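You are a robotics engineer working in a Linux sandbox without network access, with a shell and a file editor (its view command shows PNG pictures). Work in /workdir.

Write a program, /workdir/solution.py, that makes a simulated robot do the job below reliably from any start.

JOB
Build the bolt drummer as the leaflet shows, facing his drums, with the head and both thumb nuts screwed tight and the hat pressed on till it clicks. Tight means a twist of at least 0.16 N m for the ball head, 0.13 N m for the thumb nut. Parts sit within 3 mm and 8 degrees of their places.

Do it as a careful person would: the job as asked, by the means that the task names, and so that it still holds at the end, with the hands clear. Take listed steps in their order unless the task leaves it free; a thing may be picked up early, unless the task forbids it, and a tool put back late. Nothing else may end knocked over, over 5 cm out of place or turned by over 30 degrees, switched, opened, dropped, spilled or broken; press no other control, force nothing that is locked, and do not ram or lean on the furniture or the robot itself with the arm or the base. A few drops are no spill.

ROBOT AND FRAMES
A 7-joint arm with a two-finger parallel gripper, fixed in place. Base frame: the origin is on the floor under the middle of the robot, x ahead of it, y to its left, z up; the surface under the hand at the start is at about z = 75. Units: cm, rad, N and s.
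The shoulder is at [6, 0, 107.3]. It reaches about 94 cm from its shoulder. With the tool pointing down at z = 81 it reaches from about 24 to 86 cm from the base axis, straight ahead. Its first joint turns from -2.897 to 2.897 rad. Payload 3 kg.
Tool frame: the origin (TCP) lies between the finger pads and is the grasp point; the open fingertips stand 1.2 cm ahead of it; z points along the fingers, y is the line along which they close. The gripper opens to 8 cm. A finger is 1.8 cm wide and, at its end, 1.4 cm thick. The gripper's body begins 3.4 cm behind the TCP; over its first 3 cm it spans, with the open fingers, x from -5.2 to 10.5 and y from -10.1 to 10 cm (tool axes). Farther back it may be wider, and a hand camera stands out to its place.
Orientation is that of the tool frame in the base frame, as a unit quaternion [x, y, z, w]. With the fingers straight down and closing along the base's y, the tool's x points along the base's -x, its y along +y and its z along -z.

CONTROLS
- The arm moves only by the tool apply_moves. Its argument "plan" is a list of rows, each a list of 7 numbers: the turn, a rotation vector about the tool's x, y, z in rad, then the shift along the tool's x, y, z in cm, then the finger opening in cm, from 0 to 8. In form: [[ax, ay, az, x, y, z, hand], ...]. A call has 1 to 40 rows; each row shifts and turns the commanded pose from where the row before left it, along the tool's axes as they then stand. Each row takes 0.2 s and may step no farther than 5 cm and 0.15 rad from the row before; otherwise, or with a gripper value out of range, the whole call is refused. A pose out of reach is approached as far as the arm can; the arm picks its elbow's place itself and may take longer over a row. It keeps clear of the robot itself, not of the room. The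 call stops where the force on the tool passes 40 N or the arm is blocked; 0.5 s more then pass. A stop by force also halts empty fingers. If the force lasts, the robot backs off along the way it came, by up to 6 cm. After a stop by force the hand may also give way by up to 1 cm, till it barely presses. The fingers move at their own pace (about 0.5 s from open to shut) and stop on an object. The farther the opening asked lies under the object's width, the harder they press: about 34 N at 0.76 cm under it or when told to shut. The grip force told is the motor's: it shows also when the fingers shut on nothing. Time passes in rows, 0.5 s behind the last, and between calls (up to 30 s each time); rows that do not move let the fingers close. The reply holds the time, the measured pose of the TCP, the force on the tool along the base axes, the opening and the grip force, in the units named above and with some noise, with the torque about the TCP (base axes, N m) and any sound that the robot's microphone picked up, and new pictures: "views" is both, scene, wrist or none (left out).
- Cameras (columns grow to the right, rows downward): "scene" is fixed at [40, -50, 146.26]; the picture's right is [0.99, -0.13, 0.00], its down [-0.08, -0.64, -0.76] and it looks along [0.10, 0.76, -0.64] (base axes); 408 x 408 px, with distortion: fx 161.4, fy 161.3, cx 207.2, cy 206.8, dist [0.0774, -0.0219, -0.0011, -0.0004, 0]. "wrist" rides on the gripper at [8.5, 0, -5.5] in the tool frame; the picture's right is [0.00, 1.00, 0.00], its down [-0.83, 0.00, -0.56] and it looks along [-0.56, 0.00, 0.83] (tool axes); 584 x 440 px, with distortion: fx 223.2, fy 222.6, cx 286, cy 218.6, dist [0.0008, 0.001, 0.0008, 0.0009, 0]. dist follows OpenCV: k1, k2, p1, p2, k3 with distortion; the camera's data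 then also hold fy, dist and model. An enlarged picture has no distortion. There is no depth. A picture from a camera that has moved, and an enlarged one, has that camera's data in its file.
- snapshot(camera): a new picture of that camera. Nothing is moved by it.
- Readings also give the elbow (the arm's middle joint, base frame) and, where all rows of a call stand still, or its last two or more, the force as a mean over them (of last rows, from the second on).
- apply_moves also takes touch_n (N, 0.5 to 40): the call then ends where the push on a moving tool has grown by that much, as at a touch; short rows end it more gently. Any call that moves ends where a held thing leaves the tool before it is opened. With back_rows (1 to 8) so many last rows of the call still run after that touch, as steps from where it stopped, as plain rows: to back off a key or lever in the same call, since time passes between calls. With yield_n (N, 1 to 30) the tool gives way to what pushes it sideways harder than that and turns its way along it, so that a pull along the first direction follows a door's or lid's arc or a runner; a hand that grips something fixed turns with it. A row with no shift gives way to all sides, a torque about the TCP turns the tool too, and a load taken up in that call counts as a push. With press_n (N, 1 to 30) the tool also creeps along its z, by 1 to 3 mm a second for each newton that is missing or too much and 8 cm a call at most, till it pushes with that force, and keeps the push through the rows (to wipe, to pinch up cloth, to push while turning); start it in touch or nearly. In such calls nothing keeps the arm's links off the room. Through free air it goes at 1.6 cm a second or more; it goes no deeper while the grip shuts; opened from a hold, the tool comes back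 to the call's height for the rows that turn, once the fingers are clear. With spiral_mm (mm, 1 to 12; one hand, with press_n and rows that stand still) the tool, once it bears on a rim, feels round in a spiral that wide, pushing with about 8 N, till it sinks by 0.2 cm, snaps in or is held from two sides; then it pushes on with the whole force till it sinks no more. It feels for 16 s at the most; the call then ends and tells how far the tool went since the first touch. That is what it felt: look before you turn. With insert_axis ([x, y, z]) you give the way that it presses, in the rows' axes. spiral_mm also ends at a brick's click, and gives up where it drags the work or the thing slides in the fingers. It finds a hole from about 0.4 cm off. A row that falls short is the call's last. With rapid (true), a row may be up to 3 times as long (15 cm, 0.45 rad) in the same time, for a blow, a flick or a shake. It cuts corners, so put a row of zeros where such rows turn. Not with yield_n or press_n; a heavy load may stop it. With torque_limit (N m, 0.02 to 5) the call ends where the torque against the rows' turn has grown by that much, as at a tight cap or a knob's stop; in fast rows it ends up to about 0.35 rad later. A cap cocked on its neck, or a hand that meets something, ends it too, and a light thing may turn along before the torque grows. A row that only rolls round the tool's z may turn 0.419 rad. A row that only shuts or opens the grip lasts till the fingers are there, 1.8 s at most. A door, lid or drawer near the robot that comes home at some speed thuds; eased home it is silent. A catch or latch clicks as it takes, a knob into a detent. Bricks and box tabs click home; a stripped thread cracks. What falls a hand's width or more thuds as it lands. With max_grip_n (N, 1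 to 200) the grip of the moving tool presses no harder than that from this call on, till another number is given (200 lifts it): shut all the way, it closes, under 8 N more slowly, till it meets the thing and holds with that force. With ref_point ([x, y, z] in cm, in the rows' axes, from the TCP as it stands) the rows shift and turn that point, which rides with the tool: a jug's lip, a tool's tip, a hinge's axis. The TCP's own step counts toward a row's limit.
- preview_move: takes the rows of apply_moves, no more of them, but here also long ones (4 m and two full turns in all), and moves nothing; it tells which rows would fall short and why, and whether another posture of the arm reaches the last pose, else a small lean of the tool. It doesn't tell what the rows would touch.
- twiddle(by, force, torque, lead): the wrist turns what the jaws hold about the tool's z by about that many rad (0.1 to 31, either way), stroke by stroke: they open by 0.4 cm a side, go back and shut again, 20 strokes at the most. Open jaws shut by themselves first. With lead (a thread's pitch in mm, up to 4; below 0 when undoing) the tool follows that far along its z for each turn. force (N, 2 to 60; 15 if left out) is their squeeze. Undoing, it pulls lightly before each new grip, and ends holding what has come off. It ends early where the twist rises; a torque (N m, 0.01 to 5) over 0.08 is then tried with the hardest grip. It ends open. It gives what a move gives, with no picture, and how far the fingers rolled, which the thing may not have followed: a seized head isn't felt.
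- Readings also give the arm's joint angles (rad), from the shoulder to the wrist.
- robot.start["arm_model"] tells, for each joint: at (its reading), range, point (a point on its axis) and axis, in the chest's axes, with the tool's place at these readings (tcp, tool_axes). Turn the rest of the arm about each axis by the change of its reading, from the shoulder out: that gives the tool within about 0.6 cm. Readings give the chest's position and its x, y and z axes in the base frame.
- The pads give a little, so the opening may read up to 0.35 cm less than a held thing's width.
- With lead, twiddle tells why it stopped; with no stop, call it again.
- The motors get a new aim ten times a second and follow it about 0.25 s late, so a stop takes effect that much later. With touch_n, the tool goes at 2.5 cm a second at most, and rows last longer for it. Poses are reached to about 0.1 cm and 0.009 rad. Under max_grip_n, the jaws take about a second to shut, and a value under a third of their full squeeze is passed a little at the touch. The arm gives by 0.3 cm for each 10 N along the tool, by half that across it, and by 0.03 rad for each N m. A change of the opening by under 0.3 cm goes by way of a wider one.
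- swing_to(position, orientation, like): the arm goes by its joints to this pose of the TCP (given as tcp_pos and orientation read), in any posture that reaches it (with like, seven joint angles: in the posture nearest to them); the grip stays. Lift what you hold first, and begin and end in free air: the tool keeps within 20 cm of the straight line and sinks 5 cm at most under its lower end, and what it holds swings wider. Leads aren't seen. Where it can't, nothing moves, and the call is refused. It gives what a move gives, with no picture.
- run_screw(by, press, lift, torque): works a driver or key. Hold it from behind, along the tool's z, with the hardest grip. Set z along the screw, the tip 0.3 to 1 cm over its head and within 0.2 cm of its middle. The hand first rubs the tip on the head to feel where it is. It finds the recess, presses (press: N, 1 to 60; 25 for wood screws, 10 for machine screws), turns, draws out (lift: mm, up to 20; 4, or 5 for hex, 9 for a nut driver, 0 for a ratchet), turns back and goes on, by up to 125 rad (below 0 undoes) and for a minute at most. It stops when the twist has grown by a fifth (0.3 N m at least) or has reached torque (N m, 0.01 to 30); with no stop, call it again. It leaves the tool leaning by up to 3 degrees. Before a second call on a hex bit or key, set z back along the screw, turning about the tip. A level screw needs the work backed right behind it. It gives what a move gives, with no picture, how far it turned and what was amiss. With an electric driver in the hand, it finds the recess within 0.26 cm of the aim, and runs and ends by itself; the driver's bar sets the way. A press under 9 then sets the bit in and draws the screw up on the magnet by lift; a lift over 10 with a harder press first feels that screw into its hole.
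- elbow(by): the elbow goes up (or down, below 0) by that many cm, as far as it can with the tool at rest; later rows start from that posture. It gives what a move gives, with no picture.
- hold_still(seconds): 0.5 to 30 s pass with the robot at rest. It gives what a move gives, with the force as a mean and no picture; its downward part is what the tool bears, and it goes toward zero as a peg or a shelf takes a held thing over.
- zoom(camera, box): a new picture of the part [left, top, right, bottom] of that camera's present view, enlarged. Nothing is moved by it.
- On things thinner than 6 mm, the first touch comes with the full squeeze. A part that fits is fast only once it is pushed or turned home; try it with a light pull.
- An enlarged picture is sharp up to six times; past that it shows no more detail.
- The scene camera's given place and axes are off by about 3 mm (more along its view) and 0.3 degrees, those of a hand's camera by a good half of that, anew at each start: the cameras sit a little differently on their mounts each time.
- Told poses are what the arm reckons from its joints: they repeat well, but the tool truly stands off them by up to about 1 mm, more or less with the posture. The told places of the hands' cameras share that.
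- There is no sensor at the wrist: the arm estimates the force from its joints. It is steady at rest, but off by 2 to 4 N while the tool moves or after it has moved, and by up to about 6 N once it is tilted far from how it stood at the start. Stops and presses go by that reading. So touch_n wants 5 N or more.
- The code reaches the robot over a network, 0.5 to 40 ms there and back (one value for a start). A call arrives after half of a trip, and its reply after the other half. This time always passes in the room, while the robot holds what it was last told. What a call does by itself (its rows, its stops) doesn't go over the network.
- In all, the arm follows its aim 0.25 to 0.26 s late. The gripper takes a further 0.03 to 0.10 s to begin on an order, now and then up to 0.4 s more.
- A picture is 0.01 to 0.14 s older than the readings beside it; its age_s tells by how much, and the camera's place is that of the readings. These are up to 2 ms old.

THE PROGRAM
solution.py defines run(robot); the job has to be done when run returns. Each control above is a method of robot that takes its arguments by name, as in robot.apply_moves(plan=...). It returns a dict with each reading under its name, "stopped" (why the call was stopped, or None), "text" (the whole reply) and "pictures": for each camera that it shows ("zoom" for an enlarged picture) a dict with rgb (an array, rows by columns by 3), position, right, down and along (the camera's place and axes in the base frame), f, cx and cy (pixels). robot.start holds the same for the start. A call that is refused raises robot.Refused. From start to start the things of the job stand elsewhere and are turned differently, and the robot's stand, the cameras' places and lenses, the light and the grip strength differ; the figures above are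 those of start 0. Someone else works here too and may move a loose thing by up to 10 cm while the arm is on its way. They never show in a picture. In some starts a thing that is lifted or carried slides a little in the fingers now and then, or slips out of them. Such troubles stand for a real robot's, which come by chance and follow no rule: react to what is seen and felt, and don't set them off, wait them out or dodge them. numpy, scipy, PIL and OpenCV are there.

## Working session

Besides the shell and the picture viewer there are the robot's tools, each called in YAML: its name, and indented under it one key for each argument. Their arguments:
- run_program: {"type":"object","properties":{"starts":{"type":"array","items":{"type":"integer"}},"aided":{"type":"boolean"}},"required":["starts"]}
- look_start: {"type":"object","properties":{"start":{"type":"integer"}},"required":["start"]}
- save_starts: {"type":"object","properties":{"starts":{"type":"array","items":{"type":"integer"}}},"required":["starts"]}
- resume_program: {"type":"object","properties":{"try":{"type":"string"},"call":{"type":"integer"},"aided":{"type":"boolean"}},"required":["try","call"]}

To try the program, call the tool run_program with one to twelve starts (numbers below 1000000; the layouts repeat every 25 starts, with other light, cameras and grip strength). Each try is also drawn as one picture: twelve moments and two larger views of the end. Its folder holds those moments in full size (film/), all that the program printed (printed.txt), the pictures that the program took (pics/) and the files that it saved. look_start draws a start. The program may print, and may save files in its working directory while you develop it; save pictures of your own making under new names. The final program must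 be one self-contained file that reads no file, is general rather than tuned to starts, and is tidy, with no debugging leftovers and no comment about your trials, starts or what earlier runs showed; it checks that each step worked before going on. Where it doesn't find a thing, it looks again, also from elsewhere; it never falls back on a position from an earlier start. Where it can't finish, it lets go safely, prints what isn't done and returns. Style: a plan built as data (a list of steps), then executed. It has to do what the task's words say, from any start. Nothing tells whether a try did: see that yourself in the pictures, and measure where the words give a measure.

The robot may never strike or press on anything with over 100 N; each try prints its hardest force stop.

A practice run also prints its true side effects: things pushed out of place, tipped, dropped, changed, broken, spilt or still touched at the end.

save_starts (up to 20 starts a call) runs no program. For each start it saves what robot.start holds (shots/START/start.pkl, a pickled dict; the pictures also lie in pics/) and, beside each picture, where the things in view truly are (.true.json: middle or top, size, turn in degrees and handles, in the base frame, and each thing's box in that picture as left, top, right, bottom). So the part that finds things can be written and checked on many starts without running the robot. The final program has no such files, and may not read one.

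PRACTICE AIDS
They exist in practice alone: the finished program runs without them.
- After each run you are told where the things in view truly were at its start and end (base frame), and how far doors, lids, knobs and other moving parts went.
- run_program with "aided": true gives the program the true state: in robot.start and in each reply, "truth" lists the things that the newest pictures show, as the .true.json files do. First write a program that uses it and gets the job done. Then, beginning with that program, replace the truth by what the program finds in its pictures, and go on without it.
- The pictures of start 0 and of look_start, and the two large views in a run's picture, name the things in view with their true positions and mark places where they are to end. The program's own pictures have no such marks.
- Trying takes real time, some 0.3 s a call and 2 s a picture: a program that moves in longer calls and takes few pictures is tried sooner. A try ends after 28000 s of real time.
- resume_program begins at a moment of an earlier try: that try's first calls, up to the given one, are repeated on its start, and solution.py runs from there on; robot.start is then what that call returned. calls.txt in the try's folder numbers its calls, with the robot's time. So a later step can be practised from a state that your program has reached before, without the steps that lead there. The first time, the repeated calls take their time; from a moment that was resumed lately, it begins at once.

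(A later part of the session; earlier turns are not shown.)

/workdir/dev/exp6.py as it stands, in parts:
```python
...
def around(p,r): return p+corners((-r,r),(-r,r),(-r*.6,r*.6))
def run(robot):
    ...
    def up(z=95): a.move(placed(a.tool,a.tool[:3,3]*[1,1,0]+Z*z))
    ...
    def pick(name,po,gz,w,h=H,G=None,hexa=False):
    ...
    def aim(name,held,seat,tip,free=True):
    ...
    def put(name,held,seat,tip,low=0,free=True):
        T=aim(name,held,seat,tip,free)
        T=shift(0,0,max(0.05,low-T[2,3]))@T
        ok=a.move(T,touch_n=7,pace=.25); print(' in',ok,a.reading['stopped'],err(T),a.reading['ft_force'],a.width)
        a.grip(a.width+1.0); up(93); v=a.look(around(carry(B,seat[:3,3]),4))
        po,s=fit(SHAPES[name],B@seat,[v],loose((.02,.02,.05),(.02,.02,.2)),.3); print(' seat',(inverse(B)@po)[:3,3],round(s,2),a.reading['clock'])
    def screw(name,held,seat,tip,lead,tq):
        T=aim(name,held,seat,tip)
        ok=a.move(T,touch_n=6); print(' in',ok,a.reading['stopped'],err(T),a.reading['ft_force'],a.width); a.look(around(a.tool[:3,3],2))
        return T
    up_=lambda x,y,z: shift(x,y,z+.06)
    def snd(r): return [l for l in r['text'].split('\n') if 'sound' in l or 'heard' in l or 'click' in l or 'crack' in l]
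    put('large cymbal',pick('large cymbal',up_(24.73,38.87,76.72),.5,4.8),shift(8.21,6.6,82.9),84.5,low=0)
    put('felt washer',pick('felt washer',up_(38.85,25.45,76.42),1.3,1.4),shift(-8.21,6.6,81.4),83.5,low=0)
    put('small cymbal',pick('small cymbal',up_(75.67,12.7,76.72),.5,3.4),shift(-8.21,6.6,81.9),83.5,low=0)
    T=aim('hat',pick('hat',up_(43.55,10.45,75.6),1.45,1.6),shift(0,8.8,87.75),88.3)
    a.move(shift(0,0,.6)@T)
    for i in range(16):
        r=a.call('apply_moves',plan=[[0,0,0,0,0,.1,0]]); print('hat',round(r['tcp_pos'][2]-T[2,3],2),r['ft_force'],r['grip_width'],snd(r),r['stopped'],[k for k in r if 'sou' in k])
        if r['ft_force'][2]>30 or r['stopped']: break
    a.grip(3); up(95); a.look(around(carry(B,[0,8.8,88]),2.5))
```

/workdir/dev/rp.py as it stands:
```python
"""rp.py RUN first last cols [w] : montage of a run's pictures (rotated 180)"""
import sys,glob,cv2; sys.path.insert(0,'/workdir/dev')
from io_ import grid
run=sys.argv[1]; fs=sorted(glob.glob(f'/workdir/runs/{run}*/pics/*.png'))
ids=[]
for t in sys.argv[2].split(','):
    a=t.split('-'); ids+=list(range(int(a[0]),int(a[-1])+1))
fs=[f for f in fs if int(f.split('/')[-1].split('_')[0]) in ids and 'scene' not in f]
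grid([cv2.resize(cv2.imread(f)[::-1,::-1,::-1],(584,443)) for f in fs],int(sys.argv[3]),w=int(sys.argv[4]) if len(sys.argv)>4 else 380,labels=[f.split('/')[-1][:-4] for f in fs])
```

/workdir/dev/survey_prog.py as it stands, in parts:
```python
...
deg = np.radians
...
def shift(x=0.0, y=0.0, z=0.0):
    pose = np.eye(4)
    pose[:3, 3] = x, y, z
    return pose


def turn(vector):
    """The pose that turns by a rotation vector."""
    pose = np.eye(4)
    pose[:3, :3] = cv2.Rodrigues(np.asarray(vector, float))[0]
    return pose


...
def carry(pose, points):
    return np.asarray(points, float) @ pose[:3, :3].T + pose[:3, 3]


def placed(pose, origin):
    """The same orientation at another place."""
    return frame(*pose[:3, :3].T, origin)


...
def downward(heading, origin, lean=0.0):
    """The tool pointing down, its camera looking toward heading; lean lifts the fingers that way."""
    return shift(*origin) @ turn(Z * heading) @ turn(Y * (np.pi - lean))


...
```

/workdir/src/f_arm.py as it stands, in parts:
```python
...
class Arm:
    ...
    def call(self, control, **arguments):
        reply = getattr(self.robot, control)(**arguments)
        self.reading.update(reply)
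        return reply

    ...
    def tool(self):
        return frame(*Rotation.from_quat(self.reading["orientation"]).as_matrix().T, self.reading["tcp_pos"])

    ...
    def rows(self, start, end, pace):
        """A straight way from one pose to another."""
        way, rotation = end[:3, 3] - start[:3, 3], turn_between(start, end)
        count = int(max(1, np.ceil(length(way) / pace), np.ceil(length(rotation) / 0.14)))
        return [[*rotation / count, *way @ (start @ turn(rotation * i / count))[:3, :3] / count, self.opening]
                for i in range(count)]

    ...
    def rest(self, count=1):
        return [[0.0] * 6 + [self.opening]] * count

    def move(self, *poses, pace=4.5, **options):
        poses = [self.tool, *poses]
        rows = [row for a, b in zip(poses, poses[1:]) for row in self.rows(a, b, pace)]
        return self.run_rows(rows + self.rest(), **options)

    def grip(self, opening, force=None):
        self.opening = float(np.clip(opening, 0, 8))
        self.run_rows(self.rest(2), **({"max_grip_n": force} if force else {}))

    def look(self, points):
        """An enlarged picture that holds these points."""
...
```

```bash
cd /workdir && cat src/d_sight.py src/f_arm.py dev/exp1.py dev/lib.py dev/io_.py dev/build.py
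```

```text
# ---------------------------------------------------------------- fitting shapes to pictures

CLEAR = 30.0  # an edge with this many times the energy of the grain counts half


class View:
    """An undistorted picture with its camera, and the edges in it."""

    def __init__(self, picture, correction=np.eye(4)):
        told = frame(picture["right"], picture["down"], picture["along"], picture["position"])
        self.pose = told @ correction
        self.rgb, self.f, self.middle = picture["rgb"], picture["f"], np.array([picture["cx"], picture["cy"]])
        self.size = np.array(self.rgb.shape[1::-1])

    @property
    def eye(self):
        return self.pose[:3, 3]

    def project(self, points):
        p = (points - self.eye) @ self.pose[:3, :3]
        return p[..., :2] / np.maximum(p[..., 2:], 0.1) * self.f + self.middle

    def normals(self, points, tangents):
        return unit(self.project(points + 0.01 * tangents) - self.project(points))[..., ::-1] * [1, -1]

    def rays(self, pixels):
        p = (pixels - self.middle) / self.f
        return np.concatenate([p, np.ones_like(p[..., :1])], -1) @ self.pose[:3, :3].T

    def on_level(self, pixels, z):
        rays = self.rays(pixels)
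        return self.eye + rays * (z - self.eye[2]) / np.minimum(rays[..., 2:], -1e-3)

    def shows(self, points, margin=2):
        pixels = self.project(points)
        return ((pixels > margin) & (pixels < self.size - 1 - margin)).all(-1)

    def scale(self, point):
        """Pixels per cm at that point."""
        return self.f / max((point - self.eye) @ self.pose[:3, 2], 1.0)

    @cached_property
    def edges(self):
        return edge_field(self.rgb)

    def bearing(self, sigma):
        """The way that clear edges run about each pixel."""
        soft = cv2.GaussianBlur(self.edges / (length(self.edges) + CLEAR)[..., None], (0, 0), sigma)
        return soft * np.float32(np.hypot(sigma, 1.5) / 1.5)

    def colours(self, points):
        return sample(self.rgb, self.project(points)[None])[0].astype(float)


def sample(image, pixels):
    return cv2.remap(image, pixels.astype(np.float32), None, cv2.INTER_LINEAR, borderMode=cv2.BORDER_CONSTANT)


def doubled(normals):
    x, y = normals[..., 0], normals[..., 1]
    return np.stack([x * x - y * y, 2 * x * y], -1)


def edge_field(rgb, blur=0.9):
    """Each pixel's colour gradient as a vector of doubled angle, in squared units of the grain."""
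    image = cv2.GaussianBlur(np.sqrt(rgb.astype(np.float32) + 12), (0, 0), blur)
    gx, gy = cv2.Sobel(image, -1, 1, 0), cv2.Sobel(image, -1, 0, 1)
    tensor = np.stack([(gx * gx - gy * gy).sum(-1), 2 * (gx * gy).sum(-1)], -1)
    grain = np.percentile(length(tensor[::4, ::4]), 35) + 0.02
    return tensor / np.float32(grain)


class Trace:
    """The edges that a view shows beside some outline points."""

    def __init__(self, view, points, tangents, reach):
        self.view, self.points = view, points
        self.pixels, self.normals = view.project(points), view.normals(points, tangents)
        steps = np.arange(-np.ceil(reach) - 1, np.ceil(reach) + 2)
        tensor = sample(view.edges, self.pixels[:, None] + steps[:, None] * self.normals[:, None])
        energy = 3 * (tensor * doubled(self.normals)[:, None]).sum(-1) - 2 * length(tensor)
        strength = np.sqrt(np.maximum(energy, 0))
        before, here, after = strength[:, :-2], strength[:, 1:-1], strength[:, 2:]
        peak = (here > before) & (here >= after)
        self.offsets = steps[1:-1] + peak * 0.5 * (after - before) / np.maximum(2 * here - before - after, 1e-6)
        self.weights = peak * here ** 2 / (here ** 2 + CLEAR)

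    def match(self, moved, sigma):
        """For outline points moved so far along their normals: the way to the best edge, and its worth."""
        gaps = self.offsets - moved[:, None]
        worth = self.weights * np.exp(-0.5 * (gaps / sigma) ** 2)
        best = np.arange(len(worth)), worth.argmax(1)
        return gaps[best], worth[best]

    def slopes(self, pivot):
        """How a turn about the pivot and a shift move each point along its normal, in pixels."""
        view = self.view
        p = (self.points - view.eye) @ view.pose[:3, :3]
        inward = -(self.normals * p[:, :2]).sum(1) / p[:, 2]
        shifts = np.column_stack([self.normals, inward]) * view.f / p[:, 2:] @ view.pose[:3, :3].T
        return np.hstack([np.cross(self.points - pivot, shifts), shifts])


def seen_outline(shape, pose, view, covers=(), spacing=4.0):
    """The outline points and tangents of a shape that a view shows past the covering (shape, pose) pairs."""
    step = spacing / view.scale(carry(pose, shape.centre))
    points, tangents = shape.outline(carry(inverse(pose), view.eye), step, lambda p: view.shows(carry(pose, p)))
    points, tangents = carry(pose, points), tangents @ pose[:3, :3].T
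    keep = np.ones(len(points), bool)
    for cover, place in covers:
        back = inverse(place)
        keep[keep] = ~cover.covers(carry(back, points[keep]), carry(back, view.eye))
    return points[keep], tangents[keep]


def sweep(shape, pose, views, spans, step):
    """The pose, shifted on a grid along the rows of spans, whose outline meets the most edges."""
    grids = [np.linspace(-1, 1, 1 + 2 * int(np.ceil(length(span) / step))) for span in spans]
    offsets = np.stack(np.meshgrid(*grids), -1).reshape(-1, len(spans)) @ spans
    total = np.zeros(len(offsets))
    for view in views:
        points, tangents = seen_outline(shape, pose, view, spacing=10)
        if len(points):
            bearing = view.bearing(0.6 * step * view.scale(points.mean(0)))
            met = sample(bearing, view.project(points + offsets[:, None])) * doubled(view.normals(points, tangents))
            total += np.clip(met.sum(-1), -0.2, 1).sum(1)
    return shift(*offsets[total.argmax()]) @ pose


def nudged(pose, pivot, change):
    return shift(*(pivot + change[3:])) @ turn(change[:3]) @ shift(*-pivot) @ pose


def fit(shape, pose, views, freedom, reach, covers=(), pivot=None):
    """Moves a shape until its outline lies on the edges in the views.

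    The columns of freedom are the likely changes (turn about the pivot, shift); reach is how far
    the outline may be off, in cm. Returns the pose and the share of the outline that was found.
    """
    start, amounts, support = pose, np.zeros(freedom.shape[1]), 0.0
    pivot = carry(pose, shape.centre) if pivot is None else pivot
    scales = [view.scale(pivot) for view in views]
    while True:
        sigmas = [max(reach * s / 2, 0.9) for s in scales]
        outlines = [seen_outline(shape, pose, view, covers) for view in views]
        traces = [(Trace(view, *outline, 3 * sigma), sigma)
                  for view, outline, sigma in zip(views, outlines, sigmas) if len(outline[0])]
        if not traces:
            return start, 0.0
        slopes = [trace.slopes(pivot + (freedom @ amounts)[3:]) @ freedom for trace, _ in traces]
        traced = amounts
        for _ in range(6):
            normal, pull, worths = np.eye(len(amounts)), -amounts, []
            for (trace, sigma), slope in zip(traces, slopes):
                gaps, worth = trace.match(slope @ (amounts - traced), sigma)
                weighted = slope.T * worth / (3 * sigma) ** 2
                normal, pull = normal + weighted @ slope, pull + weighted @ gaps
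                worths.append(worth)
            amounts = amounts + np.linalg.solve(normal, pull)
            support = float(np.concatenate(worths).mean())
        pose = nudged(start, pivot, freedom @ amounts)
        if max(sigmas) <= 0.9:
            return pose, support
        reach *= 0.45


def loose(turns, shifts, axes=np.eye(4)):
    """Freedom to turn about and shift along the given axes by about so much."""
    return np.kron(np.eye(2), axes[:3, :3]) * np.concatenate([np.broadcast_to(turns, 3), np.broadcast_to(shifts, 3)])


# ---------------------------------------------------------------- the arm

class Arm:
    """Moves the tool and takes pictures with its camera."""

    def __init__(self, robot):
        self.robot, self.reading = robot, dict(robot.start)
        self.lens = self.call("snapshot", camera="wrist")["pictures"]["wrist"]
        self.mount, self.correction = inverse(self.tool) @ View(self.lens).pose, np.eye(4)
        self.opening = 8.0

    def call(self, control, **arguments):
        reply = getattr(self.robot, control)(**arguments)
        self.reading.update(reply)
        return reply

    @property
    def tool(self):
        return frame(*Rotation.from_quat(self.reading["orientation"]).as_matrix().T, self.reading["tcp_pos"])

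    @property
    def width(self):
        return self.reading["grip_width"]

    def rows(self, start, end, pace):
        """A straight way from one pose to another."""
        way, rotation = end[:3, 3] - start[:3, 3], turn_between(start, end)
        count = int(max(1, np.ceil(length(way) / pace), np.ceil(length(rotation) / 0.14)))
        return [[*rotation / count, *way @ (start @ turn(rotation * i / count))[:3, :3] / count, self.opening]
                for i in range(count)]

    def run_rows(self, rows, **options):
        """Tells whether all rows ran without a stop."""
        for first in range(0, len(rows), 40):
            if self.call("apply_moves", plan=np.array(rows[first:first + 40]).tolist(), **options)["stopped"]:
                return False
        return True

    def rest(self, count=1):
        return [[0.0] * 6 + [self.opening]] * count

    def move(self, *poses, pace=4.5, **options):
        poses = [self.tool, *poses]
        rows = [row for a, b in zip(poses, poses[1:]) for row in self.rows(a, b, pace)]
        return self.run_rows(rows + self.rest(), **options)

    def grip(self, opening, force=None):
        self.opening = float(np.clip(opening, 0, 8))
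        self.run_rows(self.rest(2), **({"max_grip_n": force} if force else {}))

    def look(self, points):
        """An enlarged picture that holds these points."""
        camera = View(self.lens)
        camera.pose = self.tool @ self.mount @ self.correction
        pixels, whole = camera.project(points), camera.size / 2
        low, high = np.clip(pixels.min(0), 0, 2 * whole), np.clip(pixels.max(0), 0, 2 * whole)
        half = np.clip(((high - low) / 2 / whole).max(), 1 / 6, 1) * whole
        middle = np.clip((low + high) / 2, half, 2 * whole - half)
        reply = self.robot.zoom(camera="wrist", box=np.concatenate([middle - half, middle + half]).tolist())
        return View(reply["pictures"]["zoom"], self.correction)

    def calibrate(self):
        """Finds how the wrist camera truly sits, from where it sees the open fingers."""
        self.correction = np.eye(4)
        tool, pads = self.tool, pad_edges(self.width)
        views = [self.look(carry(tool, [(0.3, side * (self.width / 2 + 0.5), -0.2)])) for side in (-1, 1)]
        camera = views[0].pose
        seen = sweep(pads, tool, views, camera[:3, :3].T * [[0.6], [0.6], [0.9]], 0.08)
        seen, support = fit(pads, seen, views, loose(0.002, 0.25, camera), 0.1, pivot=camera[:3, 3])
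        self.correction = inverse(camera) @ tool @ inverse(seen) @ camera
        return support > 0.5
import pickle
np.set_printoptions(precision=3,suppress=True,linewidth=150)
def around(p,r): return p+corners((-r,r),(-r,r),(-r*.6,r*.6))
def run(robot):
    a=Arm(robot); B=shift(49.115,25.07,0.06)@turn(Z*deg(-45.06)); H=deg(45)
    a.move(downward(H,carry(B,[-14,-10,100]))); print(a.calibrate(),a.correction[:3,3])
    def up(z=95): a.move(placed(a.tool,a.tool[:3,3]*[1,1,0]+Z*z))
    def goto(T,z=95): a.move(placed(a.tool,a.tool[:3,3]*[1,1,0]+Z*z),placed(T,T[:3,3]*[1,1,0]+Z*z),T)
    def err(T): return (a.tool[:3,3]-T[:3,3]).round(2),turn_between(T,a.tool).round(3)
    def pick(name,po,gz,w,h=H,G=None,hexa=False):
        sh=SHAPES[name]
        T=downward(h,carry(po,[0,0,gz])) if G is None else po@G
        a.opening=min(8,w+1.4)
        goto(T@shift(-6,0,-10)); v1=a.look(around(carry(po,sh.centre),sh.radius))
        a.move(shift(0,0,6)@T); v2=a.look(around(carry(po,sh.centre),sh.radius))
        if hexa:
            po=max((fit(sh,po@turn(Z*deg(k)),[v1,v2],loose((.01,.01,.1),.1),.15) for k in range(0,60,10)),key=lambda r:r[1])[0]
        po0=po; po=sweep(sh,po,[v1,v2],np.array([X,Y])*.8,.08); po,s=fit(sh,po,[v1,v2],loose((.01,.01,.05),.15),.15)
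        print('PICK',name,'moved',po[:3,3]-po0[:3,3],round(s,2))
        if hexa:
            y=np.arctan2(po[1,0],po[0,0]); h=h+(y-h+deg(30))%deg(60)-deg(30)
        T=downward(h,carry(po,[0,0,gz])) if G is None else po@G
        a.move(shift(0,0,3)@T); e=err(shift(0,0,3)@T); ok=a.move(T,touch_n=7); print(' err',e,err(T),ok)
        a.grip(0,force=20); print(' width',a.width,a.reading['gripper_force'],a.reading['ft_force'])
        return inverse(a.tool)@po
    def aim(name,held,seat,tip,free=True):
        sh=SHAPES[name]; nonlocal B
        def target():
            S=B@seat
            if free:
                T=S@inverse(held); k=np.arctan2(-T[1,0],-T[0,0]); S=S@turn(Z*wrap(H-k)) 
            return S@inverse(held)
        T=target(); lift=tip+2.0-seat[2,3]; tp=carry(B,[seat[0,3],seat[1,3],tip])
        goto(shift(0,0,lift+2)@T@shift(-7,0,0)); v1=a.look(around(tp,2.5))
        a.move(shift(0,0,lift)@T); v2=a.look(np.vstack([around(tp,1.5),carry(a.tool@held,sh.skin)]))
        cov=[(Shape(*fingers(a.width)),a.tool)]
        po,s=fit(sh,a.tool@held,[v2],loose((.02,.05,.02),(.1,.03,.1),a.tool),.2,cov); h2=inverse(a.tool)@po
        print(' held shift',h2[:3,3]-held[:3,3],turn_between(held,h2),round(s,2)); held=h2
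        B2,s=fit(PLINTH,B,[v1,v2],loose(.001,.1),.15,cov+[(sh,po)],pivot=tp); print(' plinth',carry(B2@inverse(B),tp)-tp,round(s,2)); B=B2
        T=target(); a.move(shift(0,0,lift-1.5)@T); print(' err',err(shift(0,0,lift-1.5)@T))
        return T
    def put(name,held,seat,tip,low=0,free=True):
        T=aim(name,held,seat,tip,free)
        T=shift(0,0,max(0.05,low-T[2,3]))@T
        ok=a.move(T,touch_n=7); print(' in',ok,a.reading['stopped'],err(T),a.reading['ft_force'],a.width)
        a.grip(a.width+1.0); up(93); v=a.look(around(carry(B,seat[:3,3]),4))
        po,s=fit(SHAPES[name],B@seat,[v],loose((.02,.02,.05),(.02,.02,.2)),.3); print(' seat',(inverse(B)@po)[:3,3],round(s,2),a.reading['clock'])
    def screw(name,held,seat,tip,lead,tq):
        T=aim(name,held,seat,tip)
        ok=a.move(T,touch_n=6); print(' in',ok,a.reading['stopped'],err(T),a.reading['ft_force'],a.width); a.look(around(a.tool[:3,3],2))
        return T
    up_=lambda x,y,z: shift(x,y,z+.06)
    put('brass sleeve',pick('brass sleeve',up_(31.02,17.86,75),2.2,1.2),shift(-4.2,3,76.6),80.2)
    put('long nut',pick('long nut',up_(41.96,57.1,75),2.6,1.7,hexa=True),shift(0,8.8,76.6),86.6,low=83.7)
    put('wide washer',pick('wide washer',up_(66.78,21.54,76.83),.5,3),shift(0,8.8,79.6),86.6,low=83.7)
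    put('copper drum',pick('copper drum',up_(40.88,18.59,75.6),1.45,2.8),shift(-4.2,3,79.1),80.2)
    LEG=np.array(LEGP); ARM=np.array(ARMP)
    def vertical(po,c,flip=1):
        y=unit(po[:3,0]*flip); z=unit(-Z+y*y[2]); return inverse(po)@frame(np.cross(y,z),y,z,carry(po,c)+Z*.45)
    G=vertical(LEG,[0,0,.6],-1); put('leg nut',pick('leg nut',LEG,0,1.9,G=G),shift(0,8.8,79.85),86.6,low=84.3,free=False)
    put('tall sleeve',pick('tall sleeve',up_(35.69,42.05,75.6),6.0,1.2),shift(8.21,6.6,76.6),84.5)
    put('steel sleeve',pick('steel sleeve',up_(61.1,8.14,75.6),4.3,1.2),shift(-8.21,6.6,76.6),83.5,low=83.7)
    put('coil spring',pick('coil spring',up_(68.24,14.13,75.6),2.7,1.4),shift(0,8.8,81.05),86.6,low=83.7)
    put('small cymbal',pick('small cymbal',up_(29.27,46.32,76.72),.5,3.4),shift(-8.21,6.6,80.9),83.5,low=83.7)
    print('joints',a.reading['joint angles'])
    pickle.dump(B,open('B.pkl','wb'))
import glob,sys
sys.path.insert(0,'/workdir/dev')
for _f in sorted(glob.glob('/workdir/src/*.py')): exec(compile(open(_f).read(),_f,'exec'))
from io_ import *
np.set_printoptions(precision=3,suppress=True,linewidth=150)
def overlay(view,items,crop=None,covers=(),up=2,spacing=4):
    im=view.rgb.copy(); im=cv2.resize(im,None,fx=up,fy=up,interpolation=cv2.INTER_CUBIC); allp=[]
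    for k,(sh,po) in enumerate(items):
        p,t=seen_outline(sh,po,view,covers,spacing); uv=(view.project(p)+0.5)*up-0.5; allp.append(uv)
        for u in uv: cv2.circle(im,(int(u[0]*16),int(u[1]*16)),14,[(0,255,0),(255,0,255),(255,255,0)][k%3],-1,cv2.LINE_AA,4)
    if crop:
        uv=np.vstack(allp)
        if len(uv):
            c=(uv.min(0)+uv.max(0))/2; h=max(((uv.max(0)-uv.min(0))/2*crop).max(),40*up)
            im=cv2.getRectSubPix(im,(int(2*h),int(2*h)),(float(c[0]),float(c[1])))
        else: im=im[:400,:400]
    return im
def support(shape,pose,views,sigma=1.0,covers=()):
    w=[]
    for v in views:
        p,t=seen_outline(shape,pose,v,covers)
        if len(p): w.append(Trace(v,p,t,3*sigma).match(np.zeros(len(p)),sigma)[1])
    return np.concatenate(w).mean()
def model():
    return pickle.load(open('/workdir/runs/013_start1/model.pkl','rb'))
def raw_outline(shape,eye,step):
    return joined([s.outline(eye,step) for s in shape.solids+((shape.bore,) if shape.bore else ())])
def pose6(x): return shift(*x[3:6])@turn(x[:3])
def dimfit(make,p0,sd,pics,sig=(8,5,3,2,1.4,1,1,1),quiet=False):
    """make(p)->(items[(shape,pose,[pic idx])], corr or list of corr); p0, sd dicts"""
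    names=[k for k in p0 if sd.get(k,0)>0]; p=dict(p0); base=[View(q) for q in pics]; told=[v.pose.copy() for v in base]
    S=np.array([sd[k] for k in names])
    def cams(c): return [t@(c[i] if isinstance(c,list) else c) for i,t in enumerate(told)]
    for s in sig:
        items,c=make(p); C=cams(c); rec=[]
        for k,(sh,po,idx) in enumerate(items):
            for i in idx:
                v=base[i]; v.pose=C[i]; eye=carry(inverse(po),v.eye); step=4.0/v.scale(carry(po,sh.centre))*1.00137
                P,T=raw_outline(sh,eye,step)
                keep=(np.abs(sh.distance(P))<0.004)&(length(np.cross(T,unit(eye-P)))>0.2)&v.shows(carry(po,P))
                keep[keep]=~sh.hides(P[keep],eye,sh.SIGHT_STEPS)
                if keep.any(): rec.append((k,i,step,keep,Trace(v,carry(po,P[keep]),T[keep]@po[:3,:3].T,3*s)))
        J=[np.zeros((r[3].sum(),len(names))) for r in rec]
        for j,n in enumerate(names):
            q=dict(p); q[n]+=1e-5; it,c=make(q); C=cams(c)
            for r,(k,i,step,keep,tr) in enumerate(rec):
                sh,po,_=it[k]; v=base[i]; v.pose=C[i]; P,_=raw_outline(sh,carry(inverse(po),v.eye),step)
                if len(P)==len(keep):
                    d=((v.project(carry(po,P[keep]))-tr.pixels)*tr.normals).sum(1)/1e-5; d[np.abs(d)>5000]=0; J[r][:,j]=d
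        x=np.zeros(len(names)); off=np.array([p[k]-p0[k] for k in names])
        for _ in range(8):
            N=np.diag(1/S**2); g=-(off+x)/S**2; W=[]
            for (k,i,step,keep,tr),j in zip(rec,J):
                gap,w=tr.match(j@x,s); A=j.T*w/(2*s)**2; N=N+A@j; g=g+A@gap; W.append(w)
            x+=np.linalg.solve(N,g)
        for n,d in zip(names,x): p[n]+=d
    if not quiet:
        e=np.sqrt(np.diag(np.linalg.inv(N)))
        print('support',round(np.concatenate(W).mean(),3),' '.join(f'{n}={p[n]:.3f}' + (f'(±{ee:.2f})' if ee>0.02 else '') for n,ee in zip(names,e)))
    items,c=make(p)
    for v,C in zip(base,cams(c)): v.pose=C
    return p,base
def six(p,n): return pose6(np.array([p.get(n+k,0) for k in ('a','b','c','x','y','z')]))
def sixp(n,r,t): return {n+k:0.0 for k in 'abcxyz'},{n+k:v for k,v in zip('abcxyz',[*np.broadcast_to(r,3),*np.broadcast_to(t,3)])}
import json,cv2,glob,numpy as np,sys
sys.path.insert(0,'/workdir/dev')
def load(f):
    if not f.endswith('.png'):
        run,i=f.split(':'); f=[g for g in sorted(glob.glob(f'/workdir/runs/{run}*/pics/{int(i):03d}_*.png'))][-1]
    p=json.load(open(f[:-4]+'.json')); p['rgb']=cv2.imread(f)[:,:,::-1].copy(); p['file']=f
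    return p
import pickle
def survey(s):
    f=[g for g in glob.glob(f'/workdir/runs/01[012]_start{s}/survey.pkl')][0]
    return pickle.load(open(f,'rb'))
def grid(ims,cols,out='/workdir/dev/v.png',w=292,labels=None,gamma=0.75):
    o=[]
    for i,im in enumerate(ims):
        im=cv2.resize(np.ascontiguousarray(im[:,:,::-1]),(w,int(w*ims[0].shape[0]/ims[0].shape[1])),interpolation=cv2.INTER_AREA)
        im=(255*(im/255.)**gamma).astype(np.uint8)
        if labels: cv2.putText(im,str(labels[i]),(3,13),0,0.45,(0,255,255),1)
        o.append(im)
    while len(o)%cols: o.append(np.zeros_like(o[0]))
    cv2.imwrite(out,np.vstack([np.hstack(o[i:i+cols]) for i in range(0,len(o),cols)]))
"""python3 dev/build.py [extra.py ...] : src/*.py (+extras) -> solution.py"""
import glob,sys
s=''.join(open(f).read() for f in sorted(glob.glob('/workdir/src/*.py')))
for f in sys.argv[1:]: s+='\n\n'+open(f).read()
open('/workdir/solution.py','w').write(s); compile(s,'s','exec'); print(len(s.splitlines()),'lines')
```

resume_program:
  try: "020_start1"
  call: 442

```text
start 1: the program ran to its end; ended at 604 s after 84 calls; force stops 0; side effects: none; picture: runs/021_start1/film.png
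truly, at the start (base frame, cm): long nut middle [41.9, 57.1, 76.5], turned 117.0 degrees; leg nut middle [48.4, 46.1, 76.2], turned -41.0 degrees; coil spring middle [68.3, 14.1, 77.1], turned 100.0 degrees; arm nut middle [65.8, 3.5, 77.6], turned 123.0 degrees; steel sleeve middle [61.2, 8.1, 77.9], turned -45.0 degrees; small cymbal middle [29.3, 46.3, 76.9], turned -45.0 degrees; felt washer middle [38.9, 25.5, 76.8], turned -45.0 degrees; tall sleeve middle [35.7, 42.1, 78.9], turned -45.0 degrees; large cymbal middle [24.7, 38.9, 76.9], turned -45.0 degrees; brass sleeve middle [31.1, 17.9, 76.2], turned 49.0 degrees; brass sleeve middle [54.0, -5.4, 76.2], turned -165.0 degrees; copper drum middle [40.9, 18.6, 76.4], turned 76.0 degrees; six-sided drum middle [28.4, 28.1, 76.4], turned 0.0 degrees; ball bearing middle [35.6, 11.4, 77.0], turned -111.0 degrees; ball head middle [55.8, 44.3, 76.5], turned 19.0 degrees; steel hat middle [43.6, 10.5, 76.2], turned 50.0 degrees
truly, at the end (base frame, cm): long nut middle [55.3, 31.4, 78.1], turned 134.0 degrees; wide washer middle [55.3, 31.4, 79.7], turned -48.0 degrees; leg nut middle [54.2, 30.4, 79.0], turned -50.0 degrees; coil spring middle [55.3, 31.5, 82.6], turned 94.0 degrees; arm nut middle [53.7, 30.0, 83.7], turned -49.0 degrees; steel sleeve middle [48.0, 35.6, 78.9], turned -45.0 degrees; small cymbal middle [48.0, 35.6, 81.1], turned -45.0 degrees; small cymbal middle [48.0, 35.6, 82.1], turned -45.0 degrees; tall sleeve middle [59.6, 24.1, 79.9], turned -45.0 degrees; large cymbal middle [59.6, 24.1, 83.1], turned -45.0 degrees; brass sleeve middle [48.3, 30.2, 77.8], turned 49.0 degrees; copper drum middle [48.7, 13.8, 76.4], turned 72.0 degrees; six-sided drum middle [28.3, 28.1, 76.4],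 turned 0.0 degrees; ball bearing middle [35.6, 11.4, 77.0], turned -111.0 degrees; ball head middle [55.3, 31.4, 86.7], turned -32.0 degrees; steel hat middle [55.3, 31.4, 88.3], turned 49.0 degrees
truly, parts that move: system key slides from 0 (shut) to 4 (open) mm: -0 at the start, -0 to -0 on the way, -0 at the end
ray([-0.009,  0.   , -0.007])) [0.0, -1.0, 1.6] 4.71
 seat [ 8.23   6.621 82.945] 0.51 538.9
PICK felt washer moved [-0.004  0.003  0.002] 0.69
 err (array([ 0.03, -0.05, -0.04]), array([-0.,  0., -0.])) (array([ 0.01,  0.04, -0.  ]), array([-0.,  0., -0.])) True
 width 1.15 17.0 [-2.0, 1.3, 0.0]
 held shift [-0.038 -0.004 -0.009] [-0.018  0.011  0.   ] 0.26
 plinth [-0.027 -0.035 -0.004] 0.29
 err (array([-0.05,  0.04,  0.02]), array([ 0.002,  0.   , -0.003]))
 in False stopped in row 10: the force on the tool changed by as much as was asked; the commanded pose now lies on the row's line, as far along as the tool got (array([ 0.1 , -0.01,  1.07]), array([ 0.008, -0.008,  0.003])) [-0.6, 0.6, 3.0] 1.14
 seat [-8.205  6.601 81.348] 0.64 556.8
PICK small cymbal moved [-0.074 -0.014  0.067] 0.55
 err (array([ 0.04,  0.05, -0.09]), array([-0.004,  0.   ,  0.001])) (array([-0.02, -0.01,  0.05]), array([ 0.004, -0.   ,  0.001])) True
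 width 3.33 18.2 [-0.9, 0.0, 0.5]
 held shift [ 0.009 -0.002  0.051] [ 0.006 -0.004  0.   ] 0.57
 plinth [ 0.055  0.032 -0.079] 0.33
 err (array([-0.02,  0.02, -0.  ]), array([0.003, 0.003, 0.006]))
 in False stopped in row 6: the force on the tool changed by as much as was asked; the commanded pose now lies on the row's line, as far along as the tool got (array([ 0.04, -0.08,  1.22]), array([ 0.012, -0.004,  0.008])) [-0.3, 0.7, 0.5] 3.33
 seat [-8.18   6.596 81.829] 0.59 575.3
PICK hat moved [-0.024  0.013  0.017] 0.56
 err (array([0.05, 0.04, 0.01]), array([ 0.001, -0.002, -0.   ])) (array([ 0.03, -0.02,  0.02]), array([ 0.001, -0.002, -0.   ])) True
 width 1.57 18.3 [0.1, -0.3, -0.7]
 held shift [-0.001 -0.026 -0.029] [-0.006  0.004 -0.   ] 0.69
 plinth [-0.061 -0.023 -0.058] 0.09
 err (array([-0.  ,  0.  , -0.03]), array([ 0.004, -0.002, -0.003]))
hat 0.47 [-1.1, 0.6, -0.4] 1.57 [] None []
hat 0.41 [-1.6, -1.1, 0.8] 1.57 [] None []
hat 0.36 [-0.8, 0.5, 0.8] 1.57 [] None []
hat 0.23 [2.1, 1.5, 0.7] 1.57 [] None []
hat 0.2 [1.6, 1.3, 0.5] 1.57 [] None []
hat 0.07 [2.1, 4.0, -0.1] 1.57 ['heard: snap'] None []
hat 0.07 [0.3, 2.8, 1.9] 1.57 [] None []
hat 0.07 [-0.6, 2.9, 4.6] 1.57 [] None []
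hat 0.07 [-1.4, 2.5, 6.6] 1.57 [] None []
hat 0.07 [-1.7, 1.7, 8.8] 1.57 [] None []
hat 0.06 [-2.3, 1.5, 10.8] 1.57 [] None []
hat 0.06 [-3.7, 1.0, 12.6] 1.57 [] None []
hat -0.05 [-4.0, -0.4, 13.9] 1.57 [] None []
hat -0.1 [-4.7, 0.2, 14.7] 1.59 [] None []
hat -0.1 [-5.4, -0.1, 17.6] 1.59 [] None []
hat -0.1 [-5.9, -1.2, 19.7] 1.59 [] None []
```

```bash
cd /workdir && head -12 runs/021_start1/printed.txt; tail -25 runs/021_start1/calls.txt | cut -c1-200; ls runs/021_start1/pics | tail -5; python3 dev/rp.py 021 0-999 6 260
```

```text
True [ 0.15  -0.165 -0.448]
PICK large cymbal moved [ 0.014  0.012 -0.036] 0.73
 err (array([0.02, 0.07, 0.03]), array([ 0.005, -0.002, -0.   ])) (array([-0.02, -0.06, -0.02]), array([-0.004,  0.   , -0.   ])) True
 width 4.71 17.8 [-1.2, 0.3, 0.3]
 held shift [ 0.034 -0.033 -0.025] [-0.004 -0.     0.   ] 0.56
 plinth [-0.081  0.086  0.094] 0.41
 err (array([-0.01, -0.02, -0.05]), array([-0.   , -0.005, -0.   ]))
 in False stopped in row 10: the force on the tool changed by as much as was asked; the commanded pose now lies on the row's line, as far along as the tool got (array([0.08, 0.03, 0.47]), array([-0.009,  0.   , -0.007])) [0.0, -1.0, 1.6] 4.71
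 seat [ 8.23   6.621 82.945] 0.51 538.9
PICK felt washer moved [-0.004  0.003  0.002] 0.69
 err (array([ 0.03, -0.05, -0.04]), array([-0.,  0., -0.])) (array([ 0.01,  0.04, -0.  ]), array([-0.,  0., -0.])) True
 width 1.15 17.0 [-2.0, 1.3, 0.0]
502 586.3 s apply_moves
503 586.3 s zoom
504 587.4 s apply_moves
505 587.4 s zoom
506 588.6 s apply_moves
507 589.5 s apply_moves
508 590.2 s apply_moves
509 590.9 s apply_moves
510 591.6 s apply_moves
511 592.3 s apply_moves
512 593.0 s apply_moves
513 593.7 s apply_moves
514 594.4 s apply_moves
515 595.1 s apply_moves
516 595.8 s apply_moves
517 596.5 s apply_moves
518 597.2 s apply_moves
519 597.9 s apply_moves
520 598.6 s apply_moves
521 599.3 s apply_moves
522 600.0 s apply_moves
523 600.7 s apply_moves
524 602.7 s apply_moves
525 603.8 s apply_moves
526 603.8 s zoom
558_zoom.png
560_zoom.json
560_zoom.png
581_zoom.json
581_zoom.png
```

View /workdir/runs/021_start1/film.png

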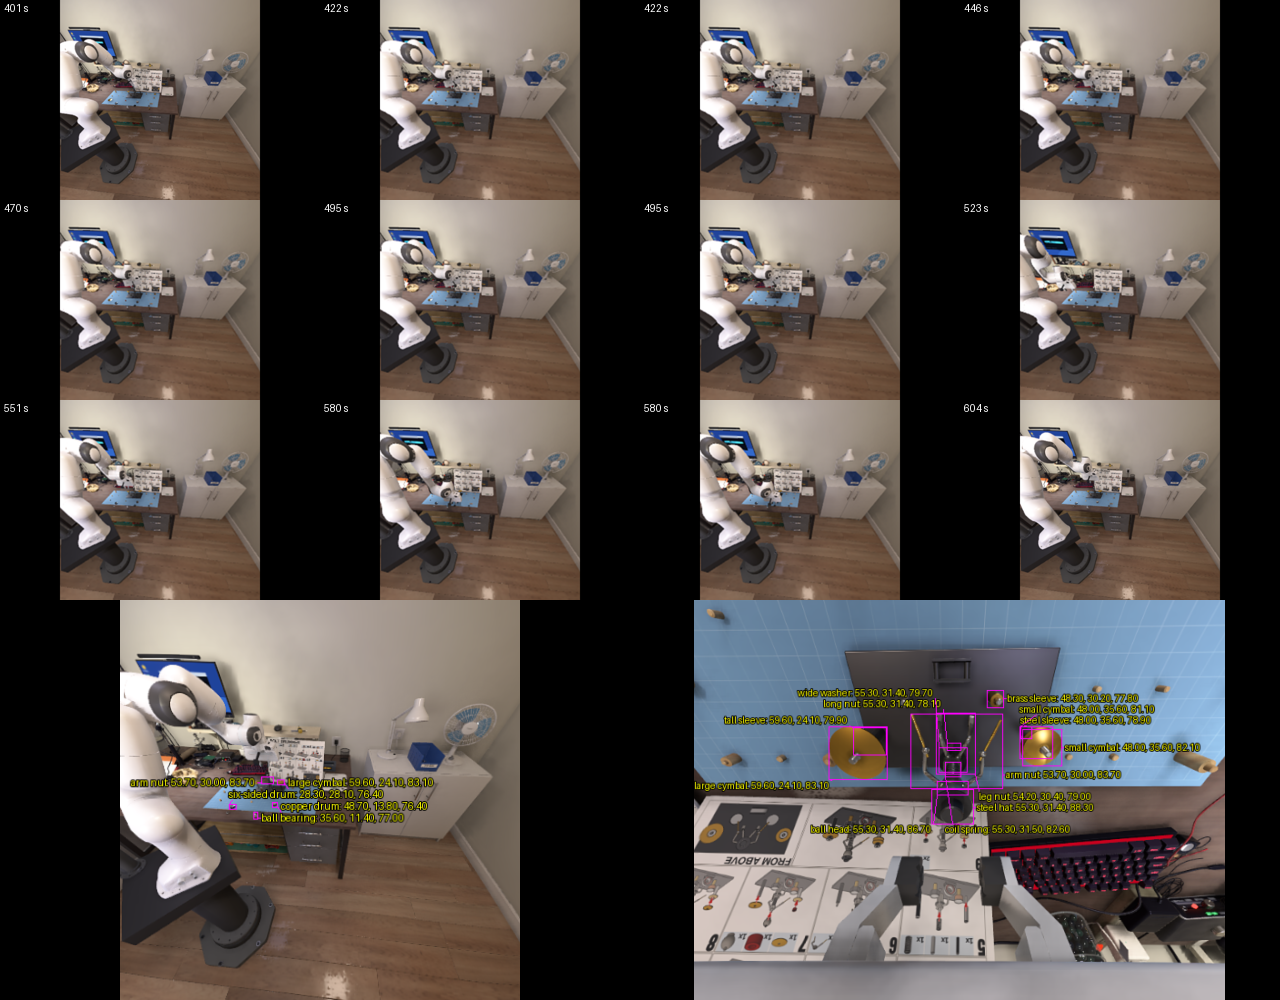

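```bash
cd /workdir && cat dev/rp.py; ls runs/021_start1/pics/*.png | wc -l; ls runs/021_start1/pics/*.png | tail -24 | xargs -n1 basename | tr '\n' ' '; python3 dev/rp.py 021 490-999 6 260
```

```text
"""rp.py RUN first last cols [w] : montage of a run's pictures (rotated 180)"""
import sys,glob,cv2; sys.path.insert(0,'/workdir/dev')
from io_ import grid
run=sys.argv[1]; fs=sorted(glob.glob(f'/workdir/runs/{run}*/pics/*.png'))
ids=[]
for t in sys.argv[2].split(','):
    a=t.split('-'); ids+=list(range(int(a[0]),int(a[-1])+1))
fs=[f for f in fs if int(f.split('/')[-1].split('_')[0]) in ids and 'scene' not in f]
grid([cv2.resize(cv2.imread(f)[::-1,::-1,::-1],(584,443)) for f in fs],int(sys.argv[3]),w=int(sys.argv[4]) if len(sys.argv)>4 else 380,labels=[f.split('/')[-1][:-4] for f in fs])
23
495_wrist.png 497_zoom.png 498_zoom.png 501_zoom.png 503_zoom.png 508_zoom.png 510_zoom.png 515_zoom.png 517_zoom.png 519_zoom.png 524_zoom.png 527_zoom.png 532_zoom.png 534_zoom.png 536_zoom.png 541_zoom.png 543_zoom.png 548_zoom.png 550_zoom.png 552_zoom.png 558_zoom.png 560_zoom.png 581_zoom.png 
```

View /workdir/dev/v.png

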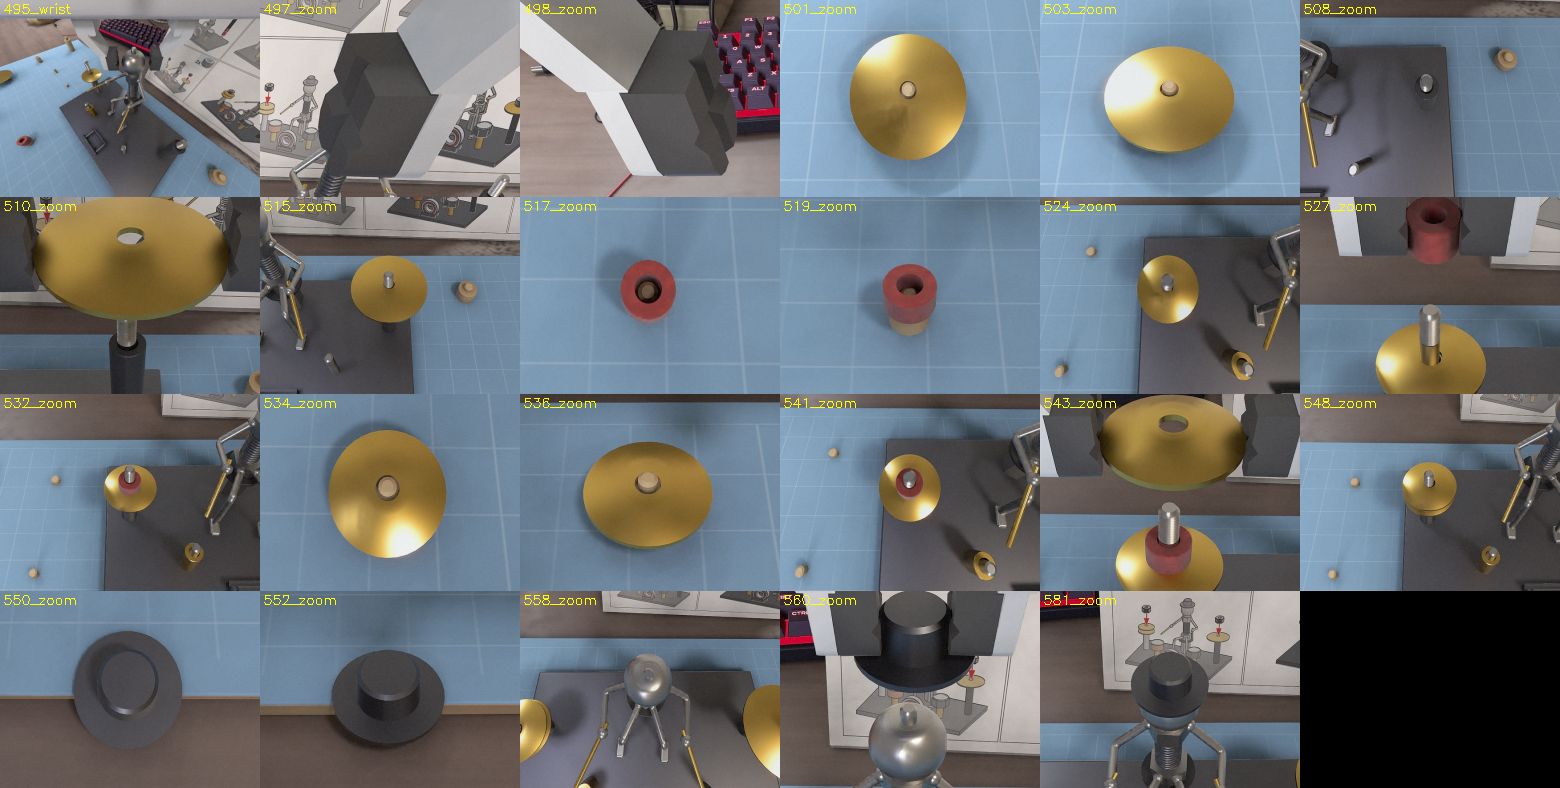

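```bash
cd /workdir
python3 - <<'EOF'
s=open('/workdir/dev/exp6.py').read()
head=s[:s.index("    put('large cymbal'")]
head=head.replace("def aim(name,held,seat,tip,free=True):","def aim(name,held,seat,tip,free=True,H=H):")
body='''    held=pick('thumb nut',up_(56.11,-1.09,75.6),1.35,1.8)
    seat=shift(-8.21,6.6,82.29); c=carry(B,seat[:3,3]); az=np.arctan2(c[1],c[0]-6); h0=az-1.40; h1=deg(-45+68); print('sector',np.degrees([h0,h1]))
    T=aim('thumb nut',held,seat,83.46,H=h1)
    for i in range(22):
        r=a.call('apply_moves',plan=[[0,0,0,0,0,.1,0]]); print('nut',round(r['tcp_pos'][2]-T[2,3],2),r['ft_force'],r['grip_width'],snd(r),r['stopped'])
        if r['ft_force'][2]>5 or r['stopped']: break
    st=h1-h0; z=a.tool[2,3]; a.look(around(c+Z*.5,2))
    for k in range(34):
        a.grip(0,force=15 if k<18 else 25 if k<28 else 200)
        z-=0.125*st/2/np.pi*(1 if k<22 else 0)
        a.opening=0; P=placed(a.tool@turn(Z*st),[*a.tool[:2,3],z])
        r=a.call('apply_moves',plan=np.array(a.rows(a.tool,P,4)+a.rest(1)).tolist()); t1=r['ft_torque'][2]; f=r['ft_force']; w=r['grip_width']; s1=snd(r)
        a.grip(2.4); t2=a.reading['ft_torque'][2]
        print(k,'z',round(r['tcp_pos'][2]-T[2,3],2),'held',round(t1-t2,3),f,a.reading['ft_force'],w,s1,r['stopped'],round(r['clock']))
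        a.move(placed(downward(h1,[0,0,0]),[*T[:2,3],z]))
        if k%6==5: a.look(around(c+Z*.5,2))
    up(95); v=a.look(around(c,2.5))
'''
open('/workdir/dev/exp7.py','w').write(head+body)
EOF
python3 dev/build.py dev/exp7.py
```

```text
686 lines
```

resume_program:
  try: "021_start1"
  call: 526

```text
start 1: the program ran to its end; ended at 885 s after 173 calls; force stops 0; side effects: none; picture: runs/022_start1/film.png
truly, at the start (base frame, cm): long nut middle [41.9, 57.1, 76.5], turned 117.0 degrees; leg nut middle [48.4, 46.1, 76.2], turned -41.0 degrees; coil spring middle [68.3, 14.1, 77.1], turned 100.0 degrees; arm nut middle [65.8, 3.5, 77.6], turned 123.0 degrees; steel sleeve middle [61.2, 8.1, 77.9], turned -45.0 degrees; small cymbal middle [29.3, 46.3, 76.9], turned -45.0 degrees; felt washer middle [38.9, 25.5, 76.8], turned -45.0 degrees; tall sleeve middle [35.7, 42.1, 78.9], turned -45.0 degrees; large cymbal middle [24.7, 38.9, 76.9], turned -45.0 degrees; brass sleeve middle [31.1, 17.9, 76.2], turned 49.0 degrees; brass sleeve middle [54.0, -5.4, 76.2], turned -165.0 degrees; copper drum middle [40.9, 18.6, 76.4], turned 76.0 degrees; six-sided drum middle [28.4, 28.1, 76.4], turned 0.0 degrees; ball bearing middle [35.6, 11.4, 77.0], turned -111.0 degrees; ball head middle [55.8, 44.3, 76.5], turned 19.0 degrees; steel hat middle [43.6, 10.5, 76.2], turned 50.0 degrees
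truly, at the end (base frame, cm): long nut middle [55.3, 31.4, 78.1], turned 134.0 degrees; wide washer middle [55.3, 31.4, 79.7], turned -48.0 degrees; leg nut middle [54.2, 30.4, 79.0], turned -50.0 degrees; coil spring middle [55.3, 31.5, 82.6], turned 94.0 degrees; arm nut middle [53.7, 30.0, 83.7], turned -49.0 degrees; steel sleeve middle [48.0, 35.6, 78.9], turned -45.0 degrees; small cymbal middle [48.0, 35.6, 81.1], turned -45.0 degrees; small cymbal middle [48.0, 35.6, 82.0], turned -46.0 degrees; tall sleeve middle [59.6, 24.1, 79.9], turned -45.0 degrees; large cymbal middle [59.6, 24.1, 83.1], turned -45.0 degrees; brass sleeve middle [48.3, 30.2, 77.8], turned 49.0 degrees; copper drum middle [48.7, 13.9, 76.4], turned 72.0 degrees; six-sided drum middle [28.4, 28.1, 76.4], turned 0.0 degrees; ball bearing middle [35.6, 11.4, 77.0], turned -111.0 degrees; ball head middle [55.3, 31.4, 86.7], turned -32.0 degrees; steel hat middle [55.3, 31.4, 88.3], turned 50.0 degrees
truly, parts that move: space key slides from 0 (shut) to 4 (open) mm: -0 at the start, -0 to -0 on the way, -0 at the end
.0, 7.8] 1.69 [] None
0 z 0.59 held -0.05 [-2.5, -1.9, 8.4] [-0.7, -0.4, 1.7] 1.71 [] None 634
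1 z 0.34 held -0.07 [1.3, -3.2, -0.1] [-0.8, 0.4, 0.3] 1.71 [] None 642
2 z 0.62 held -0.14 [0.0, -3.1, 3.4] [-0.1, -1.1, 0.3] 1.73 [] None 649
3 z 0.59 held -0.01 [-3.1, -1.9, 3.4] [0.2, 0.3, 0.9] 1.73 [] None 656
4 z 0.45 held 0.02 [1.8, -5.1, -1.9] [0.1, -1.7, -2.1] 1.76 [] None 663
5 z 0.54 held -0.02 [1.5, -3.6, -1.0] [-0.8, 1.4, -0.5] 1.74 [] None 671
6 z 0.43 held 0.02 [-1.5, -5.3, 0.4] [-0.5, 1.5, -0.5] 1.76 [] None 679
7 z 0.41 held 0.0 [0.4, -6.5, -0.4] [1.1, -1.5, -0.8] 1.73 [] None 687
8 z 0.44 held 0.02 [-0.2, -5.7, 1.2] [-0.6, -0.1, -0.6] 1.71 [] None 695
9 z 0.4 held -0.03 [2.4, -4.5, 1.2] [0.6, -0.1, -0.4] 1.71 [] None 702
10 z 0.33 held 0.07 [-0.6, -4.3, 1.0] [-1.1, -1.1, -0.4] 1.71 [] None 710
11 z 0.36 held -0.09 [-1.4, -0.5, 1.8] [-1.2, -1.4, -1.3] 1.71 [] None 716
12 z 0.32 held 0.02 [-1.2, 0.9, -0.4] [-0.9, 0.5, -0.2] 1.71 [] None 723
13 z 0.35 held 0.03 [-0.5, -1.3, 0.6] [0.9, -1.9, -0.8] 1.71 [] None 731
14 z 0.23 held -0.09 [-2.4, -1.1, -0.9] [0.7, 0.4, 0.2] 1.73 [] None 739
15 z 0.33 held -0.04 [-1.7, 0.2, 4.0] [-1.0, -0.7, 1.1] 1.73 [] None 747
16 z 0.25 held -0.08 [-0.1, -1.9, -0.3] [-1.0, -0.4, -0.7] 1.76 [] None 754
17 z 0.25 held 0.05 [-2.1, 0.5, -0.5] [0.3, -0.8, -0.1] 1.76 [] None 761
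18 z 0.17 held -0.01 [1.6, 0.0, -0.7] [0.9, -0.4, -1.0] 1.73 [] None 768
19 z 0.23 held -0.05 [-3.4, -2.3, 1.3] [-0.5, 1.4, 0.1] 1.73 [] None 775
20 z 0.14 held 0.06 [-0.4, -0.7, 0.7] [-1.5, -0.6, -0.7] 1.71 [] None 783
21 z 0.17 held 0.0 [-0.6, -1.0, 1.8] [-0.7, -1.3, 1.1] 1.69 [] None 790
22 z 0.11 held -0.11 [-1.8, -4.4, 0.5] [-0.5, -0.5, -0.4] 1.69 [] None 797
23 z 0.1 held -0.01 [-0.3, -1.9, 1.0] [0.1, -2.0, 0.0] 1.69 [] None 805
24 z 0.07 held 0.01 [0.9, -0.7, -3.7] [-1.1, -0.8, 0.2] 1.71 [] None 813
25 z 0.09 held -0.01 [-2.5, -1.3, 1.5] [-2.0, -1.0, 1.6] 1.73 [] None 820
26 z 0.16 held -0.03 [-2.3, 0.8, 1.3] [-1.9, 1.1, 0.9] 1.73 [] None 827
27 z 0.15 held -0.01 [-1.6, 0.6, 0.9] [-1.5, 0.9, 1.0] 1.73 [] None 834
28 z 0.08 held 0.06 [-1.1, -3.3, -2.8] [0.4, -0.2, 0.0] 1.69 [] None 843
29 z 0.08 held -0.05 [0.1, 0.1, -0.4] [1.0, -0.4, 0.2] 1.69 [] None 850
30 z 0.2 held 0.04 [-3.3, -5.2, 2.0] [-0.3, -2.6, -1.7] 1.66 [] None 857
31 z 0.04 held -0.08 [-0.2, -3.2, -0.9] [-0.8, -0.8, 1.3] 1.68 [] None 865
32 z 0.08 held -0.19 [0.7, 1.3, -1.4] [0.7, -1.7, 0.0] 1.68 [] None 872
33 z 0.17 held -0.04 [-5.2, 0.0, -0.1] [0.5, 0.9, -0.4] 1.68 [] None 880
```

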